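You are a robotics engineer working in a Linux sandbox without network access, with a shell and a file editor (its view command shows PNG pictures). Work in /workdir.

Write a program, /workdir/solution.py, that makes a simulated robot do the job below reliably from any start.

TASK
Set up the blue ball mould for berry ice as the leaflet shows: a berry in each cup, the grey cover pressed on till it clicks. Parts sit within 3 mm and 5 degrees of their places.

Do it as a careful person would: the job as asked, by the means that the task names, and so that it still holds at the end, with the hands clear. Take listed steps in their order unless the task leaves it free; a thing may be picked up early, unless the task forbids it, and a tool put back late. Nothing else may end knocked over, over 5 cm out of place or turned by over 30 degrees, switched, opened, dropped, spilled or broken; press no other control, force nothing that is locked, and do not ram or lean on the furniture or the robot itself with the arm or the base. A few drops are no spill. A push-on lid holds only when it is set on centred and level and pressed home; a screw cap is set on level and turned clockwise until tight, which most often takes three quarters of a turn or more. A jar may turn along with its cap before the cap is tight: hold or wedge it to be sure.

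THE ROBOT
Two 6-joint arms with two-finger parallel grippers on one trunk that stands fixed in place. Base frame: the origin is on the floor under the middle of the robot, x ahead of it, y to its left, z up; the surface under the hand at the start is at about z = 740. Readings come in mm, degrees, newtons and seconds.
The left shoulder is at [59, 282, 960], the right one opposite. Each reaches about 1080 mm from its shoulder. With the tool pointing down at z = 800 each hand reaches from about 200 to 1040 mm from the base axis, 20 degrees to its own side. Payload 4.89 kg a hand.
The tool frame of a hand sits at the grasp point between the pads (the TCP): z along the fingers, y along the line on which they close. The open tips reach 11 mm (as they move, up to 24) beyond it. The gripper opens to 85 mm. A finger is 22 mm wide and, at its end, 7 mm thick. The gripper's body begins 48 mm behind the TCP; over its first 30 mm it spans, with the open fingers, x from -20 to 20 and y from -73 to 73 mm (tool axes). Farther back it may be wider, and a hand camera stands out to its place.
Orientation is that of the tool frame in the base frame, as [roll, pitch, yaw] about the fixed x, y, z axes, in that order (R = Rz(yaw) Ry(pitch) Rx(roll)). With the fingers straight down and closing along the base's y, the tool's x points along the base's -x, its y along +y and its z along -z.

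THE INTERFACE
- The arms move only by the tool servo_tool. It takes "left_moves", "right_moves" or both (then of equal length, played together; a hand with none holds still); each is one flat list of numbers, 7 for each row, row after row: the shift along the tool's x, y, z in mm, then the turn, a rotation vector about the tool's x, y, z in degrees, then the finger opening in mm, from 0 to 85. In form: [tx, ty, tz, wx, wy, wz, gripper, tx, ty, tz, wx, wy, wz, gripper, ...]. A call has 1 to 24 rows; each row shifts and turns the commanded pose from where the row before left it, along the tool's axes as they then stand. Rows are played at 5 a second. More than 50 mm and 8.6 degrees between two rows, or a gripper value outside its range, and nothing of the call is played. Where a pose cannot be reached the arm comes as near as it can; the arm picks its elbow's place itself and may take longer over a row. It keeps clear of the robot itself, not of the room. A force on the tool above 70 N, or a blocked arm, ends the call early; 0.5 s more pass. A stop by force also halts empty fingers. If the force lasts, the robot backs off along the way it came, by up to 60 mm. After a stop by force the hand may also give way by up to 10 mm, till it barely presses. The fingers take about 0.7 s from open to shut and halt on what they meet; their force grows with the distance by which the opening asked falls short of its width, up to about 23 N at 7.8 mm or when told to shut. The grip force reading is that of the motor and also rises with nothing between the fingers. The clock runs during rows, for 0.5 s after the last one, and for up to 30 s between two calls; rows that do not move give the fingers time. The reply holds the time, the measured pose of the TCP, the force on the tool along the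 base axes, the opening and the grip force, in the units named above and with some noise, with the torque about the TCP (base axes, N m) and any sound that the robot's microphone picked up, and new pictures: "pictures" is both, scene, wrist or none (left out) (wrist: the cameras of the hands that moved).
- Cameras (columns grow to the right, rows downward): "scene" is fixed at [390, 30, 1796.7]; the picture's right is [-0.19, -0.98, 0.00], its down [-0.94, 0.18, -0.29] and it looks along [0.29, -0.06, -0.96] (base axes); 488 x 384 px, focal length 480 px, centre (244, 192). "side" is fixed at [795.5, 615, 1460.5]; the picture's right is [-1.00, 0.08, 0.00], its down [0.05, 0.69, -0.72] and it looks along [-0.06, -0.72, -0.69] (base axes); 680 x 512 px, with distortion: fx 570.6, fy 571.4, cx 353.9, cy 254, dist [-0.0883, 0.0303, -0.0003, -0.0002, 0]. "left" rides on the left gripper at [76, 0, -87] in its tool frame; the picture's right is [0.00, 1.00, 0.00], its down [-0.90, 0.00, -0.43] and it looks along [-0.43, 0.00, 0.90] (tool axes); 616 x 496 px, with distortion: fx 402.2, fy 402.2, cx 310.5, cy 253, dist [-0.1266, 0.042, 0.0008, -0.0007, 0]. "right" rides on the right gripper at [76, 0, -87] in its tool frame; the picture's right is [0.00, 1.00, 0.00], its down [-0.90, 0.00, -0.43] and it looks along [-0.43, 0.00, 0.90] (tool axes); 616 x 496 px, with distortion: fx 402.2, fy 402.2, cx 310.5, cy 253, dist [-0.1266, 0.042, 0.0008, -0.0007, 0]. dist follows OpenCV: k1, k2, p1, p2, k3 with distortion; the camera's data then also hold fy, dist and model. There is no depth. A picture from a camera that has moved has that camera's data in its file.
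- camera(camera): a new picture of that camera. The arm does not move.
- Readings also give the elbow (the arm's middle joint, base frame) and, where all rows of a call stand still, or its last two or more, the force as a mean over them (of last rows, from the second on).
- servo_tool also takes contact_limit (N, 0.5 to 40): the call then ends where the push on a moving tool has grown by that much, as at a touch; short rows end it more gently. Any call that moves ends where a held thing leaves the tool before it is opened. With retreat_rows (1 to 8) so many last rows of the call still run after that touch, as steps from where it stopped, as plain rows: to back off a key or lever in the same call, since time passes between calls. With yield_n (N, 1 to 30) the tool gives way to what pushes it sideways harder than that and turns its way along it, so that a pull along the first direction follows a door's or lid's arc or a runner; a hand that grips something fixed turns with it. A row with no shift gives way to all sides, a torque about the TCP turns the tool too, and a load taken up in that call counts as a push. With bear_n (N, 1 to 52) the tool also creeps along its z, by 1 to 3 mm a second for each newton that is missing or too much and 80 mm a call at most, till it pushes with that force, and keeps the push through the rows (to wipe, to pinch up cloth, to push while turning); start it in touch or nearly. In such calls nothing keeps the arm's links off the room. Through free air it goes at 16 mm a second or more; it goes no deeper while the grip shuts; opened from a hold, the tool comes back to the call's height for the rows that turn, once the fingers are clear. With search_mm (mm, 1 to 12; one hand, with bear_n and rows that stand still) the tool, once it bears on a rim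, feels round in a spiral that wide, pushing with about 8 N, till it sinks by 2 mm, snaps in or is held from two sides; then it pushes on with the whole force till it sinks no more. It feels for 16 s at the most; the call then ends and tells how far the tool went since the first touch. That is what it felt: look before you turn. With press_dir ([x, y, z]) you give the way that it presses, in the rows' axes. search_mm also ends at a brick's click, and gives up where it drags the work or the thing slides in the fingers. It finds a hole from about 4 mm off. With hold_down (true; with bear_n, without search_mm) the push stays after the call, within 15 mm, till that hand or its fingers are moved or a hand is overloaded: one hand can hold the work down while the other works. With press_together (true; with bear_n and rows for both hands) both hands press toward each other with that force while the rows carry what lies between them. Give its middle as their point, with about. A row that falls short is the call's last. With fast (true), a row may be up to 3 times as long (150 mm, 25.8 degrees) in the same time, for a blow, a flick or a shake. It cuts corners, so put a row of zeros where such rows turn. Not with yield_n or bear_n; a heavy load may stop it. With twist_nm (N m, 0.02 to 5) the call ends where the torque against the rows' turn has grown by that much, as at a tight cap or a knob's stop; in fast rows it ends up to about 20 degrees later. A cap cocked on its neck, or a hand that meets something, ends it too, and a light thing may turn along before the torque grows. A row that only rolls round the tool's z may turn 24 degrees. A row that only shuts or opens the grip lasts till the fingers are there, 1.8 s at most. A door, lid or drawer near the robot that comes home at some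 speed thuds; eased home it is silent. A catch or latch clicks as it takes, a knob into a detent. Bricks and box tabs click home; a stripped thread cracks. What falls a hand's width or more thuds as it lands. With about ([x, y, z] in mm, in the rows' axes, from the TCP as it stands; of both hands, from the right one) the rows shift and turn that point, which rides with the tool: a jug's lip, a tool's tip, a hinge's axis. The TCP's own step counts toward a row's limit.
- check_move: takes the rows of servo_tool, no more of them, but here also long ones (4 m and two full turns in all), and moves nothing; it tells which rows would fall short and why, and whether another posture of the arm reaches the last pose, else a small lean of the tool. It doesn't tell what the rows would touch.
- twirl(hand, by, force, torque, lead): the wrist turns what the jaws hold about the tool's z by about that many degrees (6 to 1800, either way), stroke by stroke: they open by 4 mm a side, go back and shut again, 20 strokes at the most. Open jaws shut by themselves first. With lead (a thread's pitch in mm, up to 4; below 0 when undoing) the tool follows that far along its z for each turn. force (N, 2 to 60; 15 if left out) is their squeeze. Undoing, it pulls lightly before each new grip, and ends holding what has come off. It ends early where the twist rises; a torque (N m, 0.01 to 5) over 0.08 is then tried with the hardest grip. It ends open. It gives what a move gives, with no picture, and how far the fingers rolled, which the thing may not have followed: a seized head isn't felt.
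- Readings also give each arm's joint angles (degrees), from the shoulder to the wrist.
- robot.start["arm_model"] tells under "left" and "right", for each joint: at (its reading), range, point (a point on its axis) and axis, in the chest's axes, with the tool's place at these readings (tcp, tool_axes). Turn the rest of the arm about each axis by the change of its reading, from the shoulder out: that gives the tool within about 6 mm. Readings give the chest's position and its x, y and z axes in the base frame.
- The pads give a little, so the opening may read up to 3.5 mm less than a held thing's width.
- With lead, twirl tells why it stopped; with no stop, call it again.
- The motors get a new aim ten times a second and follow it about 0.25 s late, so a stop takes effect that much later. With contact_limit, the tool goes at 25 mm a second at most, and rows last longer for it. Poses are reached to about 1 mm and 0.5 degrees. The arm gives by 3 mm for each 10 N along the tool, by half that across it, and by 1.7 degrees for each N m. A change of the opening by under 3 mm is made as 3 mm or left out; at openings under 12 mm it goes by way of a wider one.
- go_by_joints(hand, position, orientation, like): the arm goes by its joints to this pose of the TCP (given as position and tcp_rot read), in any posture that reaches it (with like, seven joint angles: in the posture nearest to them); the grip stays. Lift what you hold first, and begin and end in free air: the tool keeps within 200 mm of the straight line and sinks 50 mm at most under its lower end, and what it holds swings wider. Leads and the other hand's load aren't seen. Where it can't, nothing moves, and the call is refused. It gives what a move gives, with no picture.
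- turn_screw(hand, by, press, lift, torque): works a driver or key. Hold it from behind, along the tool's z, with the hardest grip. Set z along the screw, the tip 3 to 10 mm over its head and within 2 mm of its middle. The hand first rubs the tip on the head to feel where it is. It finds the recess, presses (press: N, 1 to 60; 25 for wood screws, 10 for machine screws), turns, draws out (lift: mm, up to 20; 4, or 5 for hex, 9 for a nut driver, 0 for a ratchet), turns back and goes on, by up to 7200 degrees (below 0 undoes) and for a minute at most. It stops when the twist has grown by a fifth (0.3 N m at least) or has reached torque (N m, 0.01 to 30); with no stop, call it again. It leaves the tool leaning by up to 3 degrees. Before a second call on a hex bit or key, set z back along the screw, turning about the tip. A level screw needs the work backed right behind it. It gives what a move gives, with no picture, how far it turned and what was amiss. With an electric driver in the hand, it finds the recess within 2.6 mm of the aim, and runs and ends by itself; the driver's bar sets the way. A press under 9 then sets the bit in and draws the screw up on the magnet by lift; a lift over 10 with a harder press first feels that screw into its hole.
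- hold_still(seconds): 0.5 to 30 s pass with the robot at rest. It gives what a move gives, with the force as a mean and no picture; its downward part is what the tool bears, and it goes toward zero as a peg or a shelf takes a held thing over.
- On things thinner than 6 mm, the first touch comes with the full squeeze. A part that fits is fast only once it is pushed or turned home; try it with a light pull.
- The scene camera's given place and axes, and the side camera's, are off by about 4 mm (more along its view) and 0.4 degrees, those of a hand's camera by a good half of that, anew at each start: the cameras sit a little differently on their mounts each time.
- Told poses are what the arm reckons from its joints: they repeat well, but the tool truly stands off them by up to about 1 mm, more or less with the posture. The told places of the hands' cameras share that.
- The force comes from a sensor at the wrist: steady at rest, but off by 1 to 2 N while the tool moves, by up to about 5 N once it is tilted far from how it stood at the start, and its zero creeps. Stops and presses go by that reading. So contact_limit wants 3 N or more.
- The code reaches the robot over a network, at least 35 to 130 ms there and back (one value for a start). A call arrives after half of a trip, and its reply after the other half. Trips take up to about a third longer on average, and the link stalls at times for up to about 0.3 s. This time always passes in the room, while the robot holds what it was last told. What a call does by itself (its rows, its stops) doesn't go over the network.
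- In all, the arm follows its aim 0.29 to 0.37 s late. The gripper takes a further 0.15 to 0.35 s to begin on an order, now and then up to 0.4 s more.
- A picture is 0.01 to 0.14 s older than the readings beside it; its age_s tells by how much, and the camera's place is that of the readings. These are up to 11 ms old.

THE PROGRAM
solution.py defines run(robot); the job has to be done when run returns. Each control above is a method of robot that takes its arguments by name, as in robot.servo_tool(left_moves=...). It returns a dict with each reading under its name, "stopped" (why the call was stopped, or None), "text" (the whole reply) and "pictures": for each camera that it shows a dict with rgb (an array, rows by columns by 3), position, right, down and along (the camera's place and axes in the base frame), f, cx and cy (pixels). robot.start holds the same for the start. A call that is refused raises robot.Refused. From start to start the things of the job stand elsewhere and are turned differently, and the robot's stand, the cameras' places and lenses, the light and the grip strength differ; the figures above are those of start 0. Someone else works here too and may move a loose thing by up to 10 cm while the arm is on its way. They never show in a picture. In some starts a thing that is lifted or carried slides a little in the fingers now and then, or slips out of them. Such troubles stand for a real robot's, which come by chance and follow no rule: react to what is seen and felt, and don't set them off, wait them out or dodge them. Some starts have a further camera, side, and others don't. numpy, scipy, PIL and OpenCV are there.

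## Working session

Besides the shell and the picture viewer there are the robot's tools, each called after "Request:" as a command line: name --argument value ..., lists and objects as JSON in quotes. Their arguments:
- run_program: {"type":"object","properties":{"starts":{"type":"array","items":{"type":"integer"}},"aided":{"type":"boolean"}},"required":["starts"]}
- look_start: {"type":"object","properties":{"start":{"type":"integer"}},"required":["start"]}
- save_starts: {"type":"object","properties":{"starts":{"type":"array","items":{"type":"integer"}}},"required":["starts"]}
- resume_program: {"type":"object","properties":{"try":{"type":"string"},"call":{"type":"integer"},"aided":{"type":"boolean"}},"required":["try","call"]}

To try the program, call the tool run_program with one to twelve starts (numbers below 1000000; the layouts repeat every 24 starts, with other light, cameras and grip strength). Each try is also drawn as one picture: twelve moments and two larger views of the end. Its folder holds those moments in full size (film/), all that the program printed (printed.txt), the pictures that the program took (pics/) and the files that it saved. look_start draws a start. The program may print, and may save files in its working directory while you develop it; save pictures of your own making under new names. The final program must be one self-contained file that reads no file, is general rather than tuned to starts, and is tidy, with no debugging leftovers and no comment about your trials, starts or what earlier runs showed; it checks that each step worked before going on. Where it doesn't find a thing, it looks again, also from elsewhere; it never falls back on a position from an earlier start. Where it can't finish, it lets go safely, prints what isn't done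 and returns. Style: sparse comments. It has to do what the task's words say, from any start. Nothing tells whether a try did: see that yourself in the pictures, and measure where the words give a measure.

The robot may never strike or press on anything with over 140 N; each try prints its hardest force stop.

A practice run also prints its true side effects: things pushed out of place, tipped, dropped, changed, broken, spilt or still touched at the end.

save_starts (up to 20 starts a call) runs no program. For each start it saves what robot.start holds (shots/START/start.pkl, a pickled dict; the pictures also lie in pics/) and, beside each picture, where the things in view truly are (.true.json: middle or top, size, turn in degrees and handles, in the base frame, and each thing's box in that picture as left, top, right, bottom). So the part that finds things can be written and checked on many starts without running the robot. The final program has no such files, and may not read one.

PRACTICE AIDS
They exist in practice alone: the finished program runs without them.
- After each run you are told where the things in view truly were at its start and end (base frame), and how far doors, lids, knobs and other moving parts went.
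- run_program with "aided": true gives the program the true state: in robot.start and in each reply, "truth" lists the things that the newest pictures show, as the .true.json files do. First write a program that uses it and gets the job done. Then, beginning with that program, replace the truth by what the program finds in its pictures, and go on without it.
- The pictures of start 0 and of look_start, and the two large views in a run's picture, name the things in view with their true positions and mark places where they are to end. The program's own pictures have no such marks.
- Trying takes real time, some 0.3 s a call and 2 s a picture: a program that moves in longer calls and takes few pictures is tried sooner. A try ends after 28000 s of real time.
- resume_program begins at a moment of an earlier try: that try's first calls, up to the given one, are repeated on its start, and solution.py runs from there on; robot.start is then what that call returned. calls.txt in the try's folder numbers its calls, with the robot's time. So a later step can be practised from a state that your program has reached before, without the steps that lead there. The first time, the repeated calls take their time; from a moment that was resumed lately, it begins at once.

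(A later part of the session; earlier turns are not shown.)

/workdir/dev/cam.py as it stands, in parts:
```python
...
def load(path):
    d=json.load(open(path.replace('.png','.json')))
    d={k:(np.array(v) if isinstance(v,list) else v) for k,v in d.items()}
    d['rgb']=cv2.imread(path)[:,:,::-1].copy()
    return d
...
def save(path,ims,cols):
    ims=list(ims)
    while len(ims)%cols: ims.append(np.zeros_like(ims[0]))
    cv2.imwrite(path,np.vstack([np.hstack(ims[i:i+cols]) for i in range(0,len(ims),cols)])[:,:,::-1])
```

```bash
cd /workdir; cat > dev/base.py <<'E'
"""Puts a berry into each cup of the ball mould, as its leaflet shows, and clicks the cover on."""
import cv2
import numpy as np
from scipy.optimize import least_squares, minimize
from scipy.spatial.transform import Rotation

UP = np.array([0.0, 0.0, 1.0])
TOOL_DOWN = np.diag([-1.0, 1.0, -1.0])


class Failed(Exception):
    """A step that can't be finished."""


def turn(degrees):
    return Rotation.from_rotvec([0, 0, degrees], degrees=True).as_matrix()


def heading(degrees):
    return turn(degrees)[:, 0]


def wrap(degrees, period=360.0):
    return (degrees + period / 2) % period - period / 2


def at_height(point, z):
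    return np.array([point[0], point[1], z], float)


def apart(a, b):
    return float(np.hypot(a[0] - b[0], a[1] - b[1]))


def attitude(yaw, lean=0.0, toward=0.0):
    """Tool axes: fingers down, camera behind as seen along yaw, the tips leant toward a heading."""
    return Rotation.from_rotvec(lean * heading(toward - 90), degrees=True).as_matrix() @ turn(yaw) @ TOOL_DOWN


def split_attitude(axes):
    """Yaw, and the lean as a level rotation vector, in degrees."""
    normal = np.cross(-UP, axes[:, 2])
    size = np.linalg.norm(normal)
    lean = normal / max(size, 1e-9) * np.degrees(np.arctan2(size, -axes[2, 2]))
    upright = Rotation.from_rotvec(-lean, degrees=True).as_matrix() @ axes
    return np.degrees(np.arctan2(-upright[1, 0], -upright[0, 0])), lean


def tip_reach(opening):
    """How far the fingertips stand beyond the TCP."""
    return 11 + 0.93 * (np.sqrt(57.15 ** 2 - (opening / 2 - 5) ** 2) - 43.1)


class Arm:
    def __init__(self, robot, side):
        self.robot, self.side = robot, side
        self.reply = robot.start
        self.opening = 85.0
        self.mount = np.zeros(6)
        model = robot.start["arm_model"][side]
        points, axes = np.array(model["point"]), np.array(model["axis"])
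        flat = points - np.outer(points @ axes[1], axes[1])
        wrist = points[6] + axes[6] * ((points[5] - points[6]) @ axes[6])
        self.root = points[0] + robot.start["chest position"]
        self.span = np.linalg.norm(flat[3] - flat[1]) + np.linalg.norm(flat[4] - flat[3])
        self.link = np.linalg.norm(wrist - points[5])
        self.tool = np.linalg.norm(wrist - model["tcp"])
        self.offset = (wrist - points[0]) @ axes[1]
        self.home = np.array([430.0, np.sign(self.root[1]) * 500, 1000.0])

    def read(self, name):
        return np.array(self.reply[f"{self.side}_{name}"], float)

    @property
    def position(self):
        return self.read("position")

    @property
    def axes(self):
        return Rotation.from_euler("xyz", self.read("tcp_rot"), degrees=True).as_matrix()

    @property
    def width(self):
        return float(self.read("grip_width"))

    def outward(self, point):
        d = point[:2] - self.root[:2]
        return np.degrees(np.arctan2(d[1], d[0]) - np.arcsin(self.offset / np.linalg.norm(d)))

    def reaches(self, position, axes):
        wrist = position - self.tool * axes[:, 2]
        across = heading(self.outward(wrist) + 90)
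        forward = np.cross(axes[:, 2], across)
        arm = wrist - self.link * forward / np.linalg.norm(forward) - self.root - self.offset * across
        return np.linalg.norm(arm) < self.span - 9

    def rows(self, waypoints, step):
        """Rows from the present pose through (position, axes) waypoints; yaw never goes round the back."""
        position, axes, rows = self.position, self.axes, []
        for goal, goal_axes in waypoints:
            (yaw0, lean0), (yaw1, lean1) = split_attitude(axes), split_attitude(goal_axes)
            swing = np.hypot(yaw1 - yaw0, np.linalg.norm(lean1 - lean0))
            count = max(1, int(np.ceil(max(np.linalg.norm(goal - position) / step, swing / 7.5))))
            shift = (goal - position) / count
            for part in np.arange(1, count + 1) / count:
                lean = Rotation.from_rotvec(lean0 + part * (lean1 - lean0), degrees=True).as_matrix()
                after = lean @ turn(yaw0 + part * (yaw1 - yaw0)) @ TOOL_DOWN
                spin = Rotation.from_matrix(axes.T @ after).as_rotvec(degrees=True)
                rows.append([*(axes.T @ shift), *spin, self.opening])
                axes = after
            position = goal
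        return rows

    def still(self, count):
        return [[0.0] * 6 + [self.opening]] * count

    def play(self, rows, **options):
        """Returns why the arm stopped early, if it did."""
        for first in range(0, len(rows), 24):
            moves = [float(value) for row in rows[first:first + 24] for value in row]
            self.reply = self.robot.servo_tool(**{f"{self.side}_moves": moves}, **options)
            if self.reply["stopped"]:
                return self.reply["stopped"]
        return None

    def go(self, position, axes=None, step=45.0, within=3.0, **options):
        axes = self.axes if axes is None else axes
        for _ in range(3):
            stopped = self.play(self.rows([(position, axes)], step), **options)
            if stopped or np.linalg.norm(self.position - position) <= within:
                break
        return stopped

    def aim(self, point, back, swing=0.0):
        """The most upright reachable pose that points the fingers at a point from some way back."""
        outward = self.outward(point)
        for lean in range(0, 46, 3):
            axes = attitude(outward + swing, lean, outward)
            if self.reaches(point - back * axes[:, 2], axes):
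                return point - back * axes[:, 2], axes
        return None
E
cat dev/base.py > solution.py; cat >> solution.py <<'E'

import json
def run(robot):
    L, R = Arm(robot, 'left'), Arm(robot, 'right')
    print(R.root, R.span, R.link, R.tool, R.offset, L.offset)
    truth = {}
    log = []
    def snap(a, tag):
        a.play(a.still(1), pictures='wrist')
        log.append(dict(tag=tag, side=a.side, pos=list(a.position), rot=list(a.read('tcp_rot')), width=a.width, truth=a.reply['truth'], cam=list(a.reply['pictures'][a.side]['position'])))
    L.go(L.home, attitude(0)); R.go(R.home, attitude(0))
    r = robot.camera(camera='scene')
    T = r['truth']
    log.append(dict(tag='scene', truth=T))
    get = lambda k: [t for t in T if k in t['name']]
    m = get('mould')[0]; c = get('dome')[0]
    M = at_height(m['centre'], 765); C = at_height(c['centre'], 787)
    def view(a, P, back, swing, tag):
        p, ax = a.aim(P, back, swing)
        st = a.go(p, ax)
        print(tag, p.round(1), a.position, a.read('tcp_rot'), a.read('joint angles'), st)
        snap(a, tag)
    view(R, C, 200, 0, 'cover_high')
    y = wrap(c['yaw'] - R.outward(C), 180)
    view(R, C + 45 * heading(R.outward(C) + y), 100, y, 'cover_over')
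    view(R, C, 70, y, 'cover_hover')
    view(R, C, 100, y - np.sign(y) * 90, 'cover_cross')
    view(R, M, 170, 0, 'mould_high')
    for s in (-70, 70, 0):
        view(R, M, 100, s, 'mould')
    bs = get('frozen')
    R.opening = 36
    for b in bs:
        B = np.array(b['centre'])
        if apart(B, R.root) < 985 and (B[2] < 755 or 'black' in b['name']):
            view(R, B, 170, 0, 'berry_high'); view(R, B, 80, 0, 'berry')
            R.go(R.position + [0, 0, 20])
    R.go(R.home, attitude(0))
    b = max(bs, key=lambda b: apart(np.array(b['centre']), R.root)); B = np.array(b['centre'])
    view(L, B, 170, 0, 'berry_high')
    L.opening = 36
    for s in (-60, 60, 0):
        view(L, B, 90, s, 'berry')
    json.dump(log, open('log.json', 'w'))
E
```

```text
(no output)
```

Request:
run_program --starts '[2,3,6,8,16,22]' --aided true

```text
start 2: the program ran to its end; ended at 74 s after 44 calls; force stops 0; side effects: none; picture: runs/008_start2/film.png
truly, at the start (base frame, mm): blue ball mould middle [773.0, -262.0, 753.0], turned -49.0 degrees; frozen raspberry middle [798.0, 179.0, 751.0], turned 12.0 degrees; frozen raspberry middle [658.0, -38.0, 759.0], turned 108.0 degrees; frozen blackberry middle [809.0, 14.0, 758.0], turned 112.0 degrees; frozen blackberry middle [849.0, -130.0, 750.0], turned -6.0 degrees; frozen gooseberry middle [814.0, 132.0, 760.0], turned -173.0 degrees; frozen gooseberry middle [737.0, -59.0, 760.0], turned -40.0 degrees; grey dome cover middle [767.0, -543.0, 767.0], turned -85.0 degrees; green cover board middle [753.0, -528.0, 745.0], turned -105.0 degrees; white berry board middle [728.0, 48.0, 745.0], turned -90.0 degrees
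truly, at the end (base frame, mm): blue ball mould middle [773.0, -262.0, 753.0], turned -49.0 degrees; frozen raspberry middle [798.0, 179.0, 751.0], turned 12.0 degrees; frozen raspberry middle [658.0, -38.0, 759.0], turned 108.0 degrees; frozen blackberry middle [809.0, 14.0, 758.0], turned 112.0 degrees; frozen blackberry middle [849.0, -130.0, 750.0], turned -6.0 degrees; frozen gooseberry middle [814.0, 132.0, 760.0], turned -173.0 degrees; frozen gooseberry middle [737.0, -59.0, 760.0], turned -40.0 degrees; grey dome cover middle [767.0, -543.0, 767.0], turned -85.0 degrees; white berry board middle [728.0, 48.0, 745.0], turned -90.0 degrees; green cover board middle [753.0, -528.0, 745.0], turned -105.0 degrees; berry ice leaflet middle [1015.0, -218.0, 873.0], turned -88.0 degrees
28069112836 99.98704544635766 242.01242149912466 133.99212193396804 -133.93640274265485
cover_high [ 767. -543.  987.] [ 767.9 -542.3  985.9] [-179.7   -0.3  159.4] [-2.050e+01  3.210e+01  0.000e+00  7.140e+01  1.032e+02  9.030e+01
  1.000e-01] None
cover_over [ 770.9 -587.8  887. ] [ 771.3 -588.9  887.5] [-1.797e+02 -1.000e-01  9.180e+01] [-23.9  38.3   0.   76.3 114.3  90.1  64.4] None
cover_hover [ 767. -543.  857.] [ 766.7 -543.   856.5] [179.8   0.   95. ] [-20.6  38.4   0.   81.5 120.1  89.9  64.4] None
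cover_cross [ 767. -543.  887.] [ 766.8 -542.8  886.6] [-179.8    0.  -174.9] [-20.6  36.5   0.   79.7 116.3  90.2 -25.7] None
mould_high [ 773. -262.  935.] [ 772.7 -261.7  935.4] [ 1.798e+02 -1.000e-01 -1.780e+02] [ 1.900e+00  3.560e+01  0.000e+00  7.340e+01  1.089e+02  8.980e+01
 -1.000e-01] None
mould [ 773. -262.  865.] [ 773.1 -262.4  864.4] [179.9   0.  111.5] [  1.9  39.5   0.   78.1 117.7  90.   70.3] None
mould [ 773. -262.  865.] [ 773.1 -261.8  864.9] [-1.799e+02 -1.000e-01 -1.080e+02] [  2.   39.5   0.   78.  117.6  90.1 -70. ] None
mould [ 773. -262.  865.] [ 773.1 -261.7  864.9] [-1.799e+02 -1.000e-01 -1.779e+02] [ 2.000e+00  3.950e+01  0.000e+00  7.790e+01  1.174e+02  9.010e+01
 -1.000e-01] None
berry_high [775.2 165.3 918.9] [776.1 164.6 919.5] [-179.6    9.  -149.2] [31.  65.4  0.  23.7 98.1 90.4  0.2] None
berry [787.3 172.6 830. ] [787.4 172.6 830.3] [-180.     8.9 -148.8] [ 31.   71.3   0.   24.8 105.1  90.   -0.3] None
berry_high [809.  14. 928.] [808.6  13.6 928.9] [ 179.9    0.  -159. ] [21.2 58.6  0.  33.  91.6 89.9  0.1] None
berry [809.  14. 838.] [809.4  14.  838.1] [-180.    0. -159.] [2.120e+01 6.130e+01 0.000e+00 4.100e+01 1.023e+02 9.000e+01 1.000e-01] None
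berry_high [ 849. -130.  920.] [ 849.2 -129.   919.8] [ 179.7    0.2 -168.8] [11.  53.3  0.  44.4 97.9 89.7 -0.2] None
berry [ 849. -130.  830.] [ 848.6 -130.7  830.8] [ 1.799e+02 -1.000e-01 -1.688e+02] [ 10.9  57.    0.   50.7 107.6  89.9  -0.3] None
berry_high [798. 179. 921.] [797.3 178.4 921.2] [-1.799e+02  1.000e-01  1.716e+02] [  8.2  42.6   0.   63.7 106.4  89.9  -0.2] None
berry [798. 179. 841.] [798.1 178.7 840.8] [-179.7   -0.2  111.8] [  8.2  47.1   0.   67.9 114.7  90.  -60. ] None
berry [798. 179. 841.] [797.9 178.7 841.1] [-180.     0.  -128.1] [  8.2  46.9   0.   68.4 115.4  90.   60.1] None
berry [798. 179. 841.] [797.8 178.7 841.1] [-1.799e+02  1.000e-01  1.718e+02] [ 8.200e+00  4.690e+01  0.000e+00  6.850e+01  1.154e+02  8.990e+01
 -1.000e-01] None

start 3: the program ran to its end; ended at 70 s after 39 calls; force stops 0; side effects: none; picture: runs/008_start3/film.png
truly, at the start (base frame, mm): blue ball mould middle [862.0, -260.0, 753.0], turned -24.0 degrees; frozen raspberry middle [979.0, 93.0, 751.0], turned -99.0 degrees; frozen raspberry middle [764.0, 28.0, 759.0], turned 52.0 degrees; frozen blackberry middle [960.0, -79.0, 750.0], turned 25.0 degrees; frozen blackberry middle [825.0, -30.0, 758.0], turned -10.0 degrees; frozen gooseberry middle [891.0, 85.0, 760.0], turned 9.0 degrees; frozen gooseberry middle [807.0, 120.0, 760.0], turned 156.0 degrees; grey dome cover middle [863.0, -576.0, 767.0], turned 73.0 degrees; white berry board middle [818.0, 16.0, 745.0], turned -81.0 degrees
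truly, at the end (base frame, mm): blue ball mould middle [862.0, -260.0, 753.0], turned -24.0 degrees; frozen raspberry middle [979.0, 93.0, 751.0], turned -99.0 degrees; frozen raspberry middle [764.0, 28.0, 759.0], turned 52.0 degrees; frozen blackberry middle [960.0, -79.0, 750.0], turned 25.0 degrees; frozen blackberry middle [825.0, -30.0, 758.0], turned -10.0 degrees; frozen gooseberry middle [891.0, 85.0, 760.0], turned 9.0 degrees; frozen gooseberry middle [807.0, 120.0, 760.0], turned 156.0 degrees; grey dome cover middle [863.0, -576.0, 767.0], turned 73.0 degrees; white berry board middle [818.0, 16.0, 745.0], turned -81.0 degrees; berry ice leaflet middle [1117.0, -254.0, 873.0], turned -89.0 degrees
[  60.  -420.   959.9] 817.0238220186484 100.06178187192691 242.03960722466783 134.03272159939038 -133.981050846
cover_high [ 863. -576.  987.] [ 864.  -574.9  986.3] [-179.5   -0.4  159.6] [-20.2  48.4   0.   43.6  91.6  90.5   0.2] None
cover_over [ 849.8 -619.   887. ] [ 850.7 -618.8  886.9] [1.798e+02 1.000e-01 7.000e+01] [-23.6  50.    0.   55.5 105.8  90.1  86.4] None
cover_hover [ 863. -576.  857.] [ 862.8 -576.3  856.9] [-1.798e+02 -1.000e-01  7.270e+01] [-20.5  52.    0.   56.2 108.   89.9  86.8] None
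cover_cross [ 863. -576.  887.] [ 862.7 -576.3  886.5] [179.8   0.  163.3] [-20.5  50.5   0.   54.6 105.   89.8  -3.8] None
mould_high [ 862. -260.  935.] [ 862.2 -261.1  935.1] [-1.799e+02 -1.000e-01 -1.780e+02] [ 1.8 48.9  0.  50.3 99.1 90.1 -0.2] None
mould [ 862. -260.  865.] [ 862.1 -259.8  864.9] [-1.799e+02 -1.000e-01  1.114e+02] [  1.8  51.6   0.   55.7 107.2  89.9  70.4] None
mould [ 862. -260.  865.] [ 862.1 -259.8  864.9] [-1.799e+02  1.000e-01 -1.083e+02] [  1.9  51.5   0.   56.  107.7  89.9 -69.9] None
mould [ 862. -260.  865.] [ 862.2 -259.6  864.9] [-179.8    0.  -178.1] [  1.9  51.6   0.   55.7 107.4  90.2   0. ] None
berry_high [925.5 -86.8 916.3] [926.  -86.8 916.6] [-180.    12.1 -167.3] [ 12.7  62.8   0.   30.4 105.3  90.    0. ] None
berry [943.8 -82.7 828.3] [943.5 -82.7 828.5] [ 179.9   12.1 -167.3] [ 12.7  70.3   0.   28.4 110.8  89.9   0. ] None
berry_high [825. -30. 928.] [825.5 -29.6 928. ] [ 1.800e+02  1.000e-01 -1.622e+02] [18.  57.1  0.  36.  93.2 90.   0.2] None
berry [825. -30. 838.] [824.6 -30.1 837.5] [-1.797e+02 -1.000e-01 -1.617e+02] [ 18.1  59.9   0.   44.  103.7  90.3  -0.2] None
berry_high [944.4 100.2 917.3] [944.9 100.9 918.1] [179.9  11.8 168.3] [ 1.170e+01  6.720e+01  0.000e+00  2.140e+01  1.004e+02  9.010e+01
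 -1.000e-01] None
berry [960.7  96.8 839. ] [960.8  96.2 839. ] [169.6   6.1 107.8] [ 11.7  73.8   0.   19.7 105.5  89.9 -59.9] None
berry [960.7  96.8 839. ] [961.2  96.4 839.5] [-169.4    6.1 -131.1] [ 11.7  73.6   0.   20.  105.8  90.1  60. ] None
berry [960.7  96.8 839. ] [960.   97.5 839.4] [-179.8   11.8  168.1] [ 11.6  73.6   0.   19.9 105.3  89.7  -0.3] None

start 6: the program ran to its end; ended at 64 s after 38 calls; force stops 0; side effects: none; picture: runs/008_start6/film.png
truly, at the start (base frame, mm): blue ball mould middle [726.0, -204.0, 753.0], turned 103.0 degrees; frozen raspberry middle [661.0, 168.0, 751.0], turned -15.0 degrees; frozen raspberry middle [864.0, 38.0, 759.0], turned 75.0 degrees; frozen blackberry middle [640.0, 4.0, 750.0], turned -9.0 degrees; frozen blackberry middle [844.0, 180.0, 752.0], turned 176.0 degrees; frozen gooseberry middle [751.0, 153.0, 760.0], turned 38.0 degrees; frozen gooseberry middle [788.0, 22.0, 760.0], turned -22.0 degrees; grey dome cover middle [765.0, -466.0, 767.0], turned -115.0 degrees; green cover board middle [783.0, -465.0, 745.0], turned -93.0 degrees; white berry board middle [789.0, 53.0, 745.0], turned -94.0 degrees
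truly, at the end (base frame, mm): blue ball mould middle [726.0, -204.0, 753.0], turned 103.0 degrees; frozen raspberry middle [661.0, 168.0, 751.0], turned -15.0 degrees; frozen raspberry middle [864.0, 38.0, 759.0], turned 75.0 degrees; frozen blackberry middle [640.0, 4.0, 750.0], turned -9.0 degrees; frozen blackberry middle [844.0, 180.0, 752.0], turned 176.0 degrees; frozen gooseberry middle [751.0, 153.0, 760.0], turned 38.0 degrees; frozen gooseberry middle [788.0, 22.0, 760.0], turned -22.0 degrees; grey dome cover middle [765.0, -466.0, 767.0], turned -115.0 degrees; white berry board middle [789.0, 53.0, 745.0], turned -94.0 degrees; green cover board middle [783.0, -465.0, 745.0], turned -93.0 degrees
[  60.  -420.2  960.1] 817.0764066639534 99.99911169818341 242.0310257447283 133.990655717655 -134.019224879238
cover_high [ 765. -466.  987.] [ 765.3 -464.8  986. ] [-179.7   -0.3  165.3] [-14.5  30.5   0.   73.9 104.1  90.3   0.2] None
cover_over [ 784.  -425.2  887. ] [ 783.8 -425.2  886.3] [ 180.    -0.2 -111.1] [-11.   37.4   0.   78.2 115.5  90.2 -79.9] None
cover_hover [ 765. -466.  857.] [ 765.3 -465.8  857.3] [-179.9    0.6 -115.1] [-14.8  37.    0.   83.8 121.   89.5 -79.8] None
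cover_cross [ 765. -466.  887.] [ 764.8 -465.9  887.1] [-1.797e+02 -1.000e-01  1.549e+02] [-14.6  35.2   0.   81.8 116.9  90.2  10.5] None
mould_high [ 726. -204.  935.] [ 726.7 -204.   934.7] [ 1.80e+02  1.00e-01 -1.73e+02] [ 6.900e+00  3.170e+01  0.000e+00  8.000e+01  1.118e+02  9.000e+01
 -1.000e-01] None
mould [ 726. -204.  865.] [ 725.8 -203.6  864.5] [-1.798e+02 -1.000e-01  1.169e+02] [  7.   35.9   0.   84.3 120.   90.   70.1] None
mould [ 726. -204.  865.] [ 725.6 -203.6  864.6] [-1.799e+02 -1.000e-01 -1.030e+02] [  7.   35.8   0.   84.6 120.4  90.1 -70. ] None
mould [ 726. -204.  865.] [ 725.7 -204.1  864.6] [-1.798e+02 -1.000e-01 -1.728e+02] [  7.   35.8   0.   84.5 120.3  90.2  -0.3] None
berry_high [661. 168. 921.] [662.9 168.2 921.6] [ 179.9    0.  -145.1] [35.1 53.6  0.  43.5 97.1 89.9  0.2] None
berry [661. 168. 831.] [661.2 167.7 831.5] [-179.5    0.2 -144.6] [ 3.530e+01  5.690e+01  0.000e+00  5.080e+01  1.079e+02  9.050e+01
 -1.000e-01] None
berry_high [640.   4. 920.] [640.1   4.5 919.7] [ 1.797e+02 -1.000e-01 -1.547e+02] [2.540e+01 3.490e+01 0.000e+00 7.710e+01 1.119e+02 8.970e+01 1.000e-01] None
berry [640.   4. 830.] [639.6   3.7 830.2] [ 1.797e+02 -1.000e-01 -1.547e+02] [ 25.3  40.4   0.   82.2 122.5  89.7   0. ] None
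berry_high [844. 180. 922.] [844.9 180.  919.4] [180.   -0.3 172.4] [  7.6  49.9   0.   50.6 100.2  90.    0. ] None
berry [844. 180. 842.] [844.3 180.1 842.4] [179.9  -0.3 112.5] [  7.7  53.1   0.   56.3 109.4  90.3 -59.8] None
berry [844. 180. 842.] [844.4 179.8 842.4] [-180.     0.  -127.7] [  7.6  53.1   0.   56.4 109.5  90.   59.9] None
berry [844. 180. 842.] [843.8 180.3 842.4] [-179.9    0.   172.5] [7.600e+00 5.300e+01 0.000e+00 5.660e+01 1.096e+02 8.990e+01 1.000e-01] None

start 8: the program ran to its end; ended at 61 s after 33 calls; force stops 0; side effects: none; picture: runs/008_start8/film.png
truly, at the start (base frame, mm): blue ball mould middle [747.0, -133.0, 753.0], turned 160.0 degrees; frozen raspberry middle [762.0, 30.0, 759.0], turned -71.0 degrees; frozen raspberry middle [771.0, 182.0, 759.0], turned 137.0 degrees; frozen blackberry middle [903.0, 160.0, 750.0], turned -47.0 degrees; frozen blackberry middle [695.0, 16.0, 758.0], turned 48.0 degrees; frozen gooseberry middle [731.0, 72.0, 760.0], turned 89.0 degrees; frozen gooseberry middle [929.0, 66.0, 752.0], turned 16.0 degrees; grey dome cover middle [766.0, -393.0, 767.0], turned -119.0 degrees; white berry board middle [784.0, 120.0, 745.0], turned -86.0 degrees
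truly, at the end (base frame, mm): blue ball mould middle [747.0, -133.0, 753.0], turned 160.0 degrees; frozen raspberry middle [762.0, 30.0, 759.0], turned -71.0 degrees; frozen raspberry middle [771.0, 182.0, 759.0], turned 137.0 degrees; frozen blackberry middle [903.0, 160.0, 750.0], turned -47.0 degrees; frozen blackberry middle [695.0, 16.0, 758.0], turned 48.0 degrees; frozen gooseberry middle [731.0, 72.0, 760.0], turned 89.0 degrees; frozen gooseberry middle [929.0, 66.0, 752.0], turned 16.0 degrees; grey dome cover middle [766.0, -393.0, 767.0], turned -119.0 degrees; white berry board middle [784.0, 120.0, 745.0], turned -86.0 degrees; green cover board middle [765.0, -393.0, 745.0], turned -119.0 degrees
[  59.9 -419.9  959.9] 817.0516304607443 100.02348349358614 242.07660676057841 134.0181932836765 -133.99721410828442
cover_high [ 766. -393.  987.] [ 766.5 -394.4  986.6] [-1.796e+02 -1.000e-01  1.713e+02] [ -8.7  30.4   0.   74.  104.3  90.4   0. ] None
cover_over [ 787.8 -353.6  887. ] [ 787.8 -353.5  887.9] [ 1.800e+02  1.000e-01 -1.157e+02] [ -5.4  38.2   0.   76.6 114.7  89.9 -69.7] None
cover_hover [ 766. -393.  857.] [ 766.1 -392.7  857.6] [ 179.9    0.2 -118.9] [ -8.8  37.1   0.   83.5 120.6  89.8 -69.9] None
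cover_cross [ 766. -393.  887.] [ 766.1 -392.6  887.5] [-179.9    0.2  150.9] [ -8.7  35.1   0.   82.1 117.3  90.2  20.5] None
mould_high [ 747. -133.  935.] [ 747.5 -133.   934.9] [ 1.798e+02 -1.000e-01 -1.676e+02] [ 1.220e+01  3.760e+01  0.000e+00  7.010e+01  1.077e+02  8.980e+01
 -1.000e-01] None
mould [ 747. -133.  865.] [ 746.7 -132.8  864.6] [-179.9    0.   122.2] [ 12.3  41.3   0.   74.8 116.   90.1  70.1] None
mould [ 747. -133.  865.] [ 746.6 -132.7  865.4] [ 1.799e+02  1.000e-01 -9.790e+01] [ 12.3  41.2   0.   74.8 116.   89.9 -69.8] None
mould [ 747. -133.  865.] [ 746.6 -132.7  865.3] [ 1.800e+02  1.000e-01 -1.677e+02] [ 12.3  41.2   0.   74.9 116.2  90.    0. ] None
berry_high [695.  16. 928.] [694.8  15.8 927.3] [-179.7   -0.3 -155.7] [ 24.5  41.7   0.   64.3 105.7  90.3   0.2] None
berry [695.  16. 838.] [695.7  16.4 838.2] [ 179.8    0.4 -155.7] [2.440e+01 4.620e+01 0.000e+00 7.030e+01 1.168e+02 8.980e+01 1.000e-01] None
berry_high [903. 160. 920.] [902.4 159.  918.1] [179.8  -0.4 171.7] [ 8.5 63.9  0.  24.  87.5 90.2  0.2] None
berry [903. 160. 840.] [903.1 159.7 839.5] [ 1.799e+02 -1.000e-01  1.115e+02] [  8.4  64.8   0.   33.9  98.7  90.1 -60. ] None
berry [903. 160. 840.] [903.2 159.7 840.1] [-179.8    0.2 -128.4] [ 8.4 64.5  0.  34.5 99.3 90.1 60. ] None
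berry [903. 160. 840.] [903.1 160.1 839.4] [-1.796e+02 -1.000e-01  1.714e+02] [ 8.3 64.8  0.  33.9 98.7 89.6 -0.3] None

start 16: the program ran to its end; ended at 68 s after 38 calls; force stops 0; side effects: none; picture: runs/008_start16/film.png
truly, at the start (base frame, mm): blue ball mould middle [909.0, -167.0, 753.0], turned 132.0 degrees; frozen raspberry middle [883.0, 85.0, 759.0], turned -130.0 degrees; frozen raspberry middle [710.0, 3.0, 751.0], turned 96.0 degrees; frozen blackberry middle [980.0, 87.0, 750.0], turned 157.0 degrees; frozen blackberry middle [769.0, 46.0, 758.0], turned 49.0 degrees; frozen gooseberry middle [789.0, 207.0, 760.0], turned 158.0 degrees; frozen gooseberry middle [929.0, 103.0, 760.0], turned 41.0 degrees; grey dome cover middle [852.0, -510.0, 767.0], turned 15.0 degrees; white berry board middle [845.0, 100.0, 745.0], turned -90.0 degrees
truly, at the end (base frame, mm): blue ball mould middle [909.0, -167.0, 753.0], turned 132.0 degrees; frozen raspberry middle [883.0, 85.0, 759.0], turned -130.0 degrees; frozen raspberry middle [710.0, 3.0, 751.0], turned 96.0 degrees; frozen blackberry middle [980.0, 87.0, 750.0], turned 157.0 degrees; frozen blackberry middle [769.0, 46.0, 758.0], turned 49.0 degrees; frozen gooseberry middle [789.0, 207.0, 760.0], turned 158.0 degrees; frozen gooseberry middle [929.0, 103.0, 760.0], turned 41.0 degrees; grey dome cover middle [852.0, -510.0, 767.0], turned 15.0 degrees; white berry board middle [845.0, 100.0, 745.0], turned -90.0 degrees; berry ice leaflet middle [1127.0, -156.0, 873.0], turned -90.0 degrees
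[  59.9 -419.8  960. ] 816.9849362390585 100.0041844145414 242.0402119658484 134.04705109987557 -133.9658382358763
cover_high [ 852. -510.  987.] [ 852.1 -509.7  987.2] [-179.6    0.   164. ] [-16.   44.    0.   51.3  95.4  90.4  -0.1] None
cover_over [ 895.5 -498.4  887. ] [ 894.7 -498.   887.8] [ 179.9   -0.3 -163.6] [-14.5  54.2   0.   47.3 101.2  90.1 -30.9] None
cover_hover [ 852. -510.  857.] [ 852.5 -509.5  856.1] [-179.9    0.2 -164.7] [-16.1  48.8   0.   62.4 111.4  90.  -31.4] None
cover_cross [ 852. -510.  887.] [ 851.6 -511.   888.1] [ 1.800e+02 -1.000e-01  1.046e+02] [-16.3  47.2   0.   60.4 107.5  89.9  59.1] None
mould_high [ 909. -167.  935.] [ 908.1 -167.1  935.3] [ 179.9    0.  -172. ] [ 7.9 64.7  0.  20.  84.7 89.9 -0.2] None
mould [ 909. -167.  865.] [ 909.6 -166.9  865.8] [-180.    -0.2  117.8] [ 7.8 65.3  0.  29.  94.2 89.8 70. ] None
mould [ 909. -167.  865.] [ 909.5 -167.   865.5] [-179.9    0.  -102. ] [  7.9  65.1   0.   29.5  94.8  90.1 -70.1] None
mould [ 909. -167.  865.] [ 909.7 -167.   865.9] [-179.8    0.  -172.2] [ 7.9 65.2  0.  29.2 94.4 90.2  0.2] None
berry_high [710.   3. 921.] [710.2   3.4 920.6] [-1.800e+02 -1.000e-01 -1.571e+02] [ 23.1  42.7   0.   63.5 106.1  90.    0.2] None
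berry [710.   3. 831.] [709.8   3.3 831.2] [-179.8    0.2 -156.6] [ 23.2  47.3   0.   69.2 116.8  90.2  -0.2] None
berry_high [769.  46. 928.] [768.9  45.7 928.1] [ 179.9   -0.2 -156.1] [24.2 54.9  0.  40.1 94.8 89.9  0.3] None
berry [769.  46. 838.] [769.9  45.3 837.6] [-1.798e+02  1.000e-01 -1.556e+02] [ 24.2  57.9   0.   47.7 105.8  90.2  -0.2] None
berry_high [945.4  94.4 916.3] [945.1  95.2 913.6] [179.9  11.5 168.1] [12.  68.3  0.  19.7 99.6 90.1  0.1] None
berry [961.7  90.9 838. ] [962.   91.5 838.3] [169.2   5.8 107.3] [ 12.1  74.7   0.   18.1 105.1  90.3 -60.1] None
berry [961.7  90.9 838. ] [961.8  91.2 838.2] [-169.3    5.7 -131.5] [ 11.9  74.7   0.   17.9 104.8  89.6  59.9] None
berry [961.7  90.9 838. ] [962.2  91.2 838.3] [179.8  11.9 168.1] [ 12.1  75.3   0.   16.6 103.9  90.2   0.2] None

start 22: the program ran to its end; ended at 70 s after 38 calls; force stops 0; side effects: none; picture: runs/008_start22/film.png
truly, at the start (base frame, mm): blue ball mould middle [841.0, -235.0, 753.0], turned -24.0 degrees; frozen raspberry middle [948.0, 8.0, 759.0], turned -119.0 degrees; frozen raspberry middle [764.0, 0.0, 751.0], turned -173.0 degrees; frozen blackberry middle [1029.0, 151.0, 750.0], turned -160.0 degrees; frozen blackberry middle [877.0, 66.0, 758.0], turned -66.0 degrees; frozen gooseberry middle [823.0, 50.0, 760.0], turned 39.0 degrees; frozen gooseberry middle [822.0, 139.0, 760.0], turned 163.0 degrees; grey dome cover middle [858.0, -503.0, 767.0], turned -108.0 degrees
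truly, at the end (base frame, mm): blue ball mould middle [841.0, -235.0, 753.0], turned -24.0 degrees; frozen raspberry middle [948.0, 8.0, 759.0], turned -119.0 degrees; frozen raspberry middle [764.0, 0.0, 751.0], turned -173.0 degrees; frozen blackberry middle [1029.0, 151.0, 750.0], turned -160.0 degrees; frozen blackberry middle [877.0, 66.0, 758.0], turned -66.0 degrees; frozen gooseberry middle [823.0, 50.0, 760.0], turned 39.0 degrees; frozen gooseberry middle [822.0, 139.0, 760.0], turned 163.0 degrees; grey dome cover middle [858.0, -503.0, 767.0], turned -108.0 degrees; white berry board middle [895.0, 50.0, 745.0], turned -90.0 degrees; berry ice leaflet middle [1150.0, -220.0, 873.0], turned -91.0 degrees
[  59.9 -420.1  960. ] 816.9283997422215 99.94758625199515 241.99931652597698 133.93841970551998 -133.9785857767665
cover_high [ 858. -503.  987.] [ 858.4 -502.6  985.4] [-179.9   -0.2  164.5] [-15.5  45.2   0.   49.5  94.4  90.1   0. ] None
cover_over [ 871.9 -460.2  887. ] [ 872.4 -461.1  887.3] [ 179.8   -0.3 -104.8] [-12.3  50.    0.   55.4 105.1  90.3 -87.5] None
cover_hover [ 858. -503.  857.] [ 857.6 -503.1  856.6] [-179.5    0.2 -107.9] [-15.6  49.3   0.   61.5 111.3  89.8 -87.7] None
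cover_cross [ 858. -503.  887.] [ 857.9 -503.4  888.1] [-179.9    0.   161.9] [-15.5  48.    0.   58.9 107.   90.1   2.6] None
mould_high [ 841. -235.  935.] [ 841.3 -234.4  935.1] [-179.9   -0.2 -176.3] [3.800e+00 4.640e+01 0.000e+00 5.470e+01 1.009e+02 9.010e+01 1.000e-01] None
mould [ 841. -235.  865.] [ 840.7 -234.9  865.9] [ 1.800e+02 -1.000e-01  1.134e+02] [  3.7  49.1   0.   60.3 109.4  89.9  70.2] None
mould [ 841. -235.  865.] [ 840.5 -235.2  865.6] [ 1.80e+02 -1.00e-01 -1.06e+02] [  3.7  49.2   0.   60.3 109.4  90.1 -70.3] None
mould [ 841. -235.  865.] [ 840.8 -235.3  864.5] [ 180.     0.  -176.6] [  3.7  49.2   0.   60.4 109.5  90.    0.3] None
berry_high [764.   0. 921.] [7.632e+02 1.000e-01 9.209e+02] [-1.798e+02 -1.000e-01 -1.584e+02] [ 2.150e+01  4.960e+01  0.000e+00  5.110e+01  1.005e+02  9.020e+01
 -1.000e-01] None
berry [764.   0. 831.] [7.647e+02 4.000e-01 8.309e+02] [-179.9   -0.2 -158.4] [ 2.150e+01  5.390e+01  0.000e+00  5.670e+01  1.104e+02  9.010e+01
 -1.000e-01] None
berry_high [852.5  55.8 925.9] [852.6  54.9 925.9] [ 179.8    9.1 -157.6] [22.5 65.   0.  23.6 97.7 89.8  0.2] None
berry [865.5  61.2 837. ] [865.3  60.8 836.7] [-179.9    8.9 -157.6] [ 22.7  71.    0.   24.6 104.5  90.1   0.3] None
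berry_high [977.  158.2 911.7] [977.4 158.1 910.4] [180.   17.6 172.3] [7.90e+00 6.49e+01 0.00e+00 2.94e+01 1.12e+02 9.01e+01 1.00e-01] None
berry [1001.4  154.8  835.6] [1001.   154.8  835.8] [164.    8.8 110.7] [  7.9  73.9   0.   22.4 114.5  90.2 -60.2] None
berry [1001.4  154.8  835.6] [1001.   154.8  835.5] [-164.5    8.6 -126.6] [  7.8  74.4   0.   21.2 113.4  89.9  60.1] None
berry [1001.4  154.8  835.6] [1001.2  154.5  835.7] [179.8  18.3 171.9] [  7.9  73.9   0.   22.4 114.6  90.1  -0.2] None
```

```bash
cd /workdir; ls runs; ls runs/008_start2; cat > dev/data.py <<'E'
import json, glob, os, numpy as np, sys
sys.path.insert(0,'/workdir/dev')
from cam import load, save, plan, grid
def items(run):
    log=json.load(open(run+'/log.json'))
    files=sorted(f for f in glob.glob(run+'/pics/*.png') if not os.path.basename(f).startswith('000'))
    assert len(files)==len(log),(len(files),len(log))
    for e,f in zip(log,files):
        e['file']=f; e['pic']=load(f)
    return log
E
python3 - <<'E'
import sys; sys.path.insert(0,'dev')
from data import *
import cv2
ims=[]
for s in (2,6,16):
    L=items(f'runs/008_start{s}')
    ims+=[cv2.resize(e['pic']['rgb'][::-1,::-1],None,fx=.8,fy=.8,interpolation=cv2.INTER_AREA) for e in L if e['tag'].startswith('cover')]
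save('v/a.png',ims,4)
E
```

```text
003_start1
004_start1
005_start1
006_start1
007_start1
008_start16
008_start2
008_start22
008_start3
008_start6
008_start8
calls.txt
film
film.png
log.json
pics
printed.txt
solution.py
```

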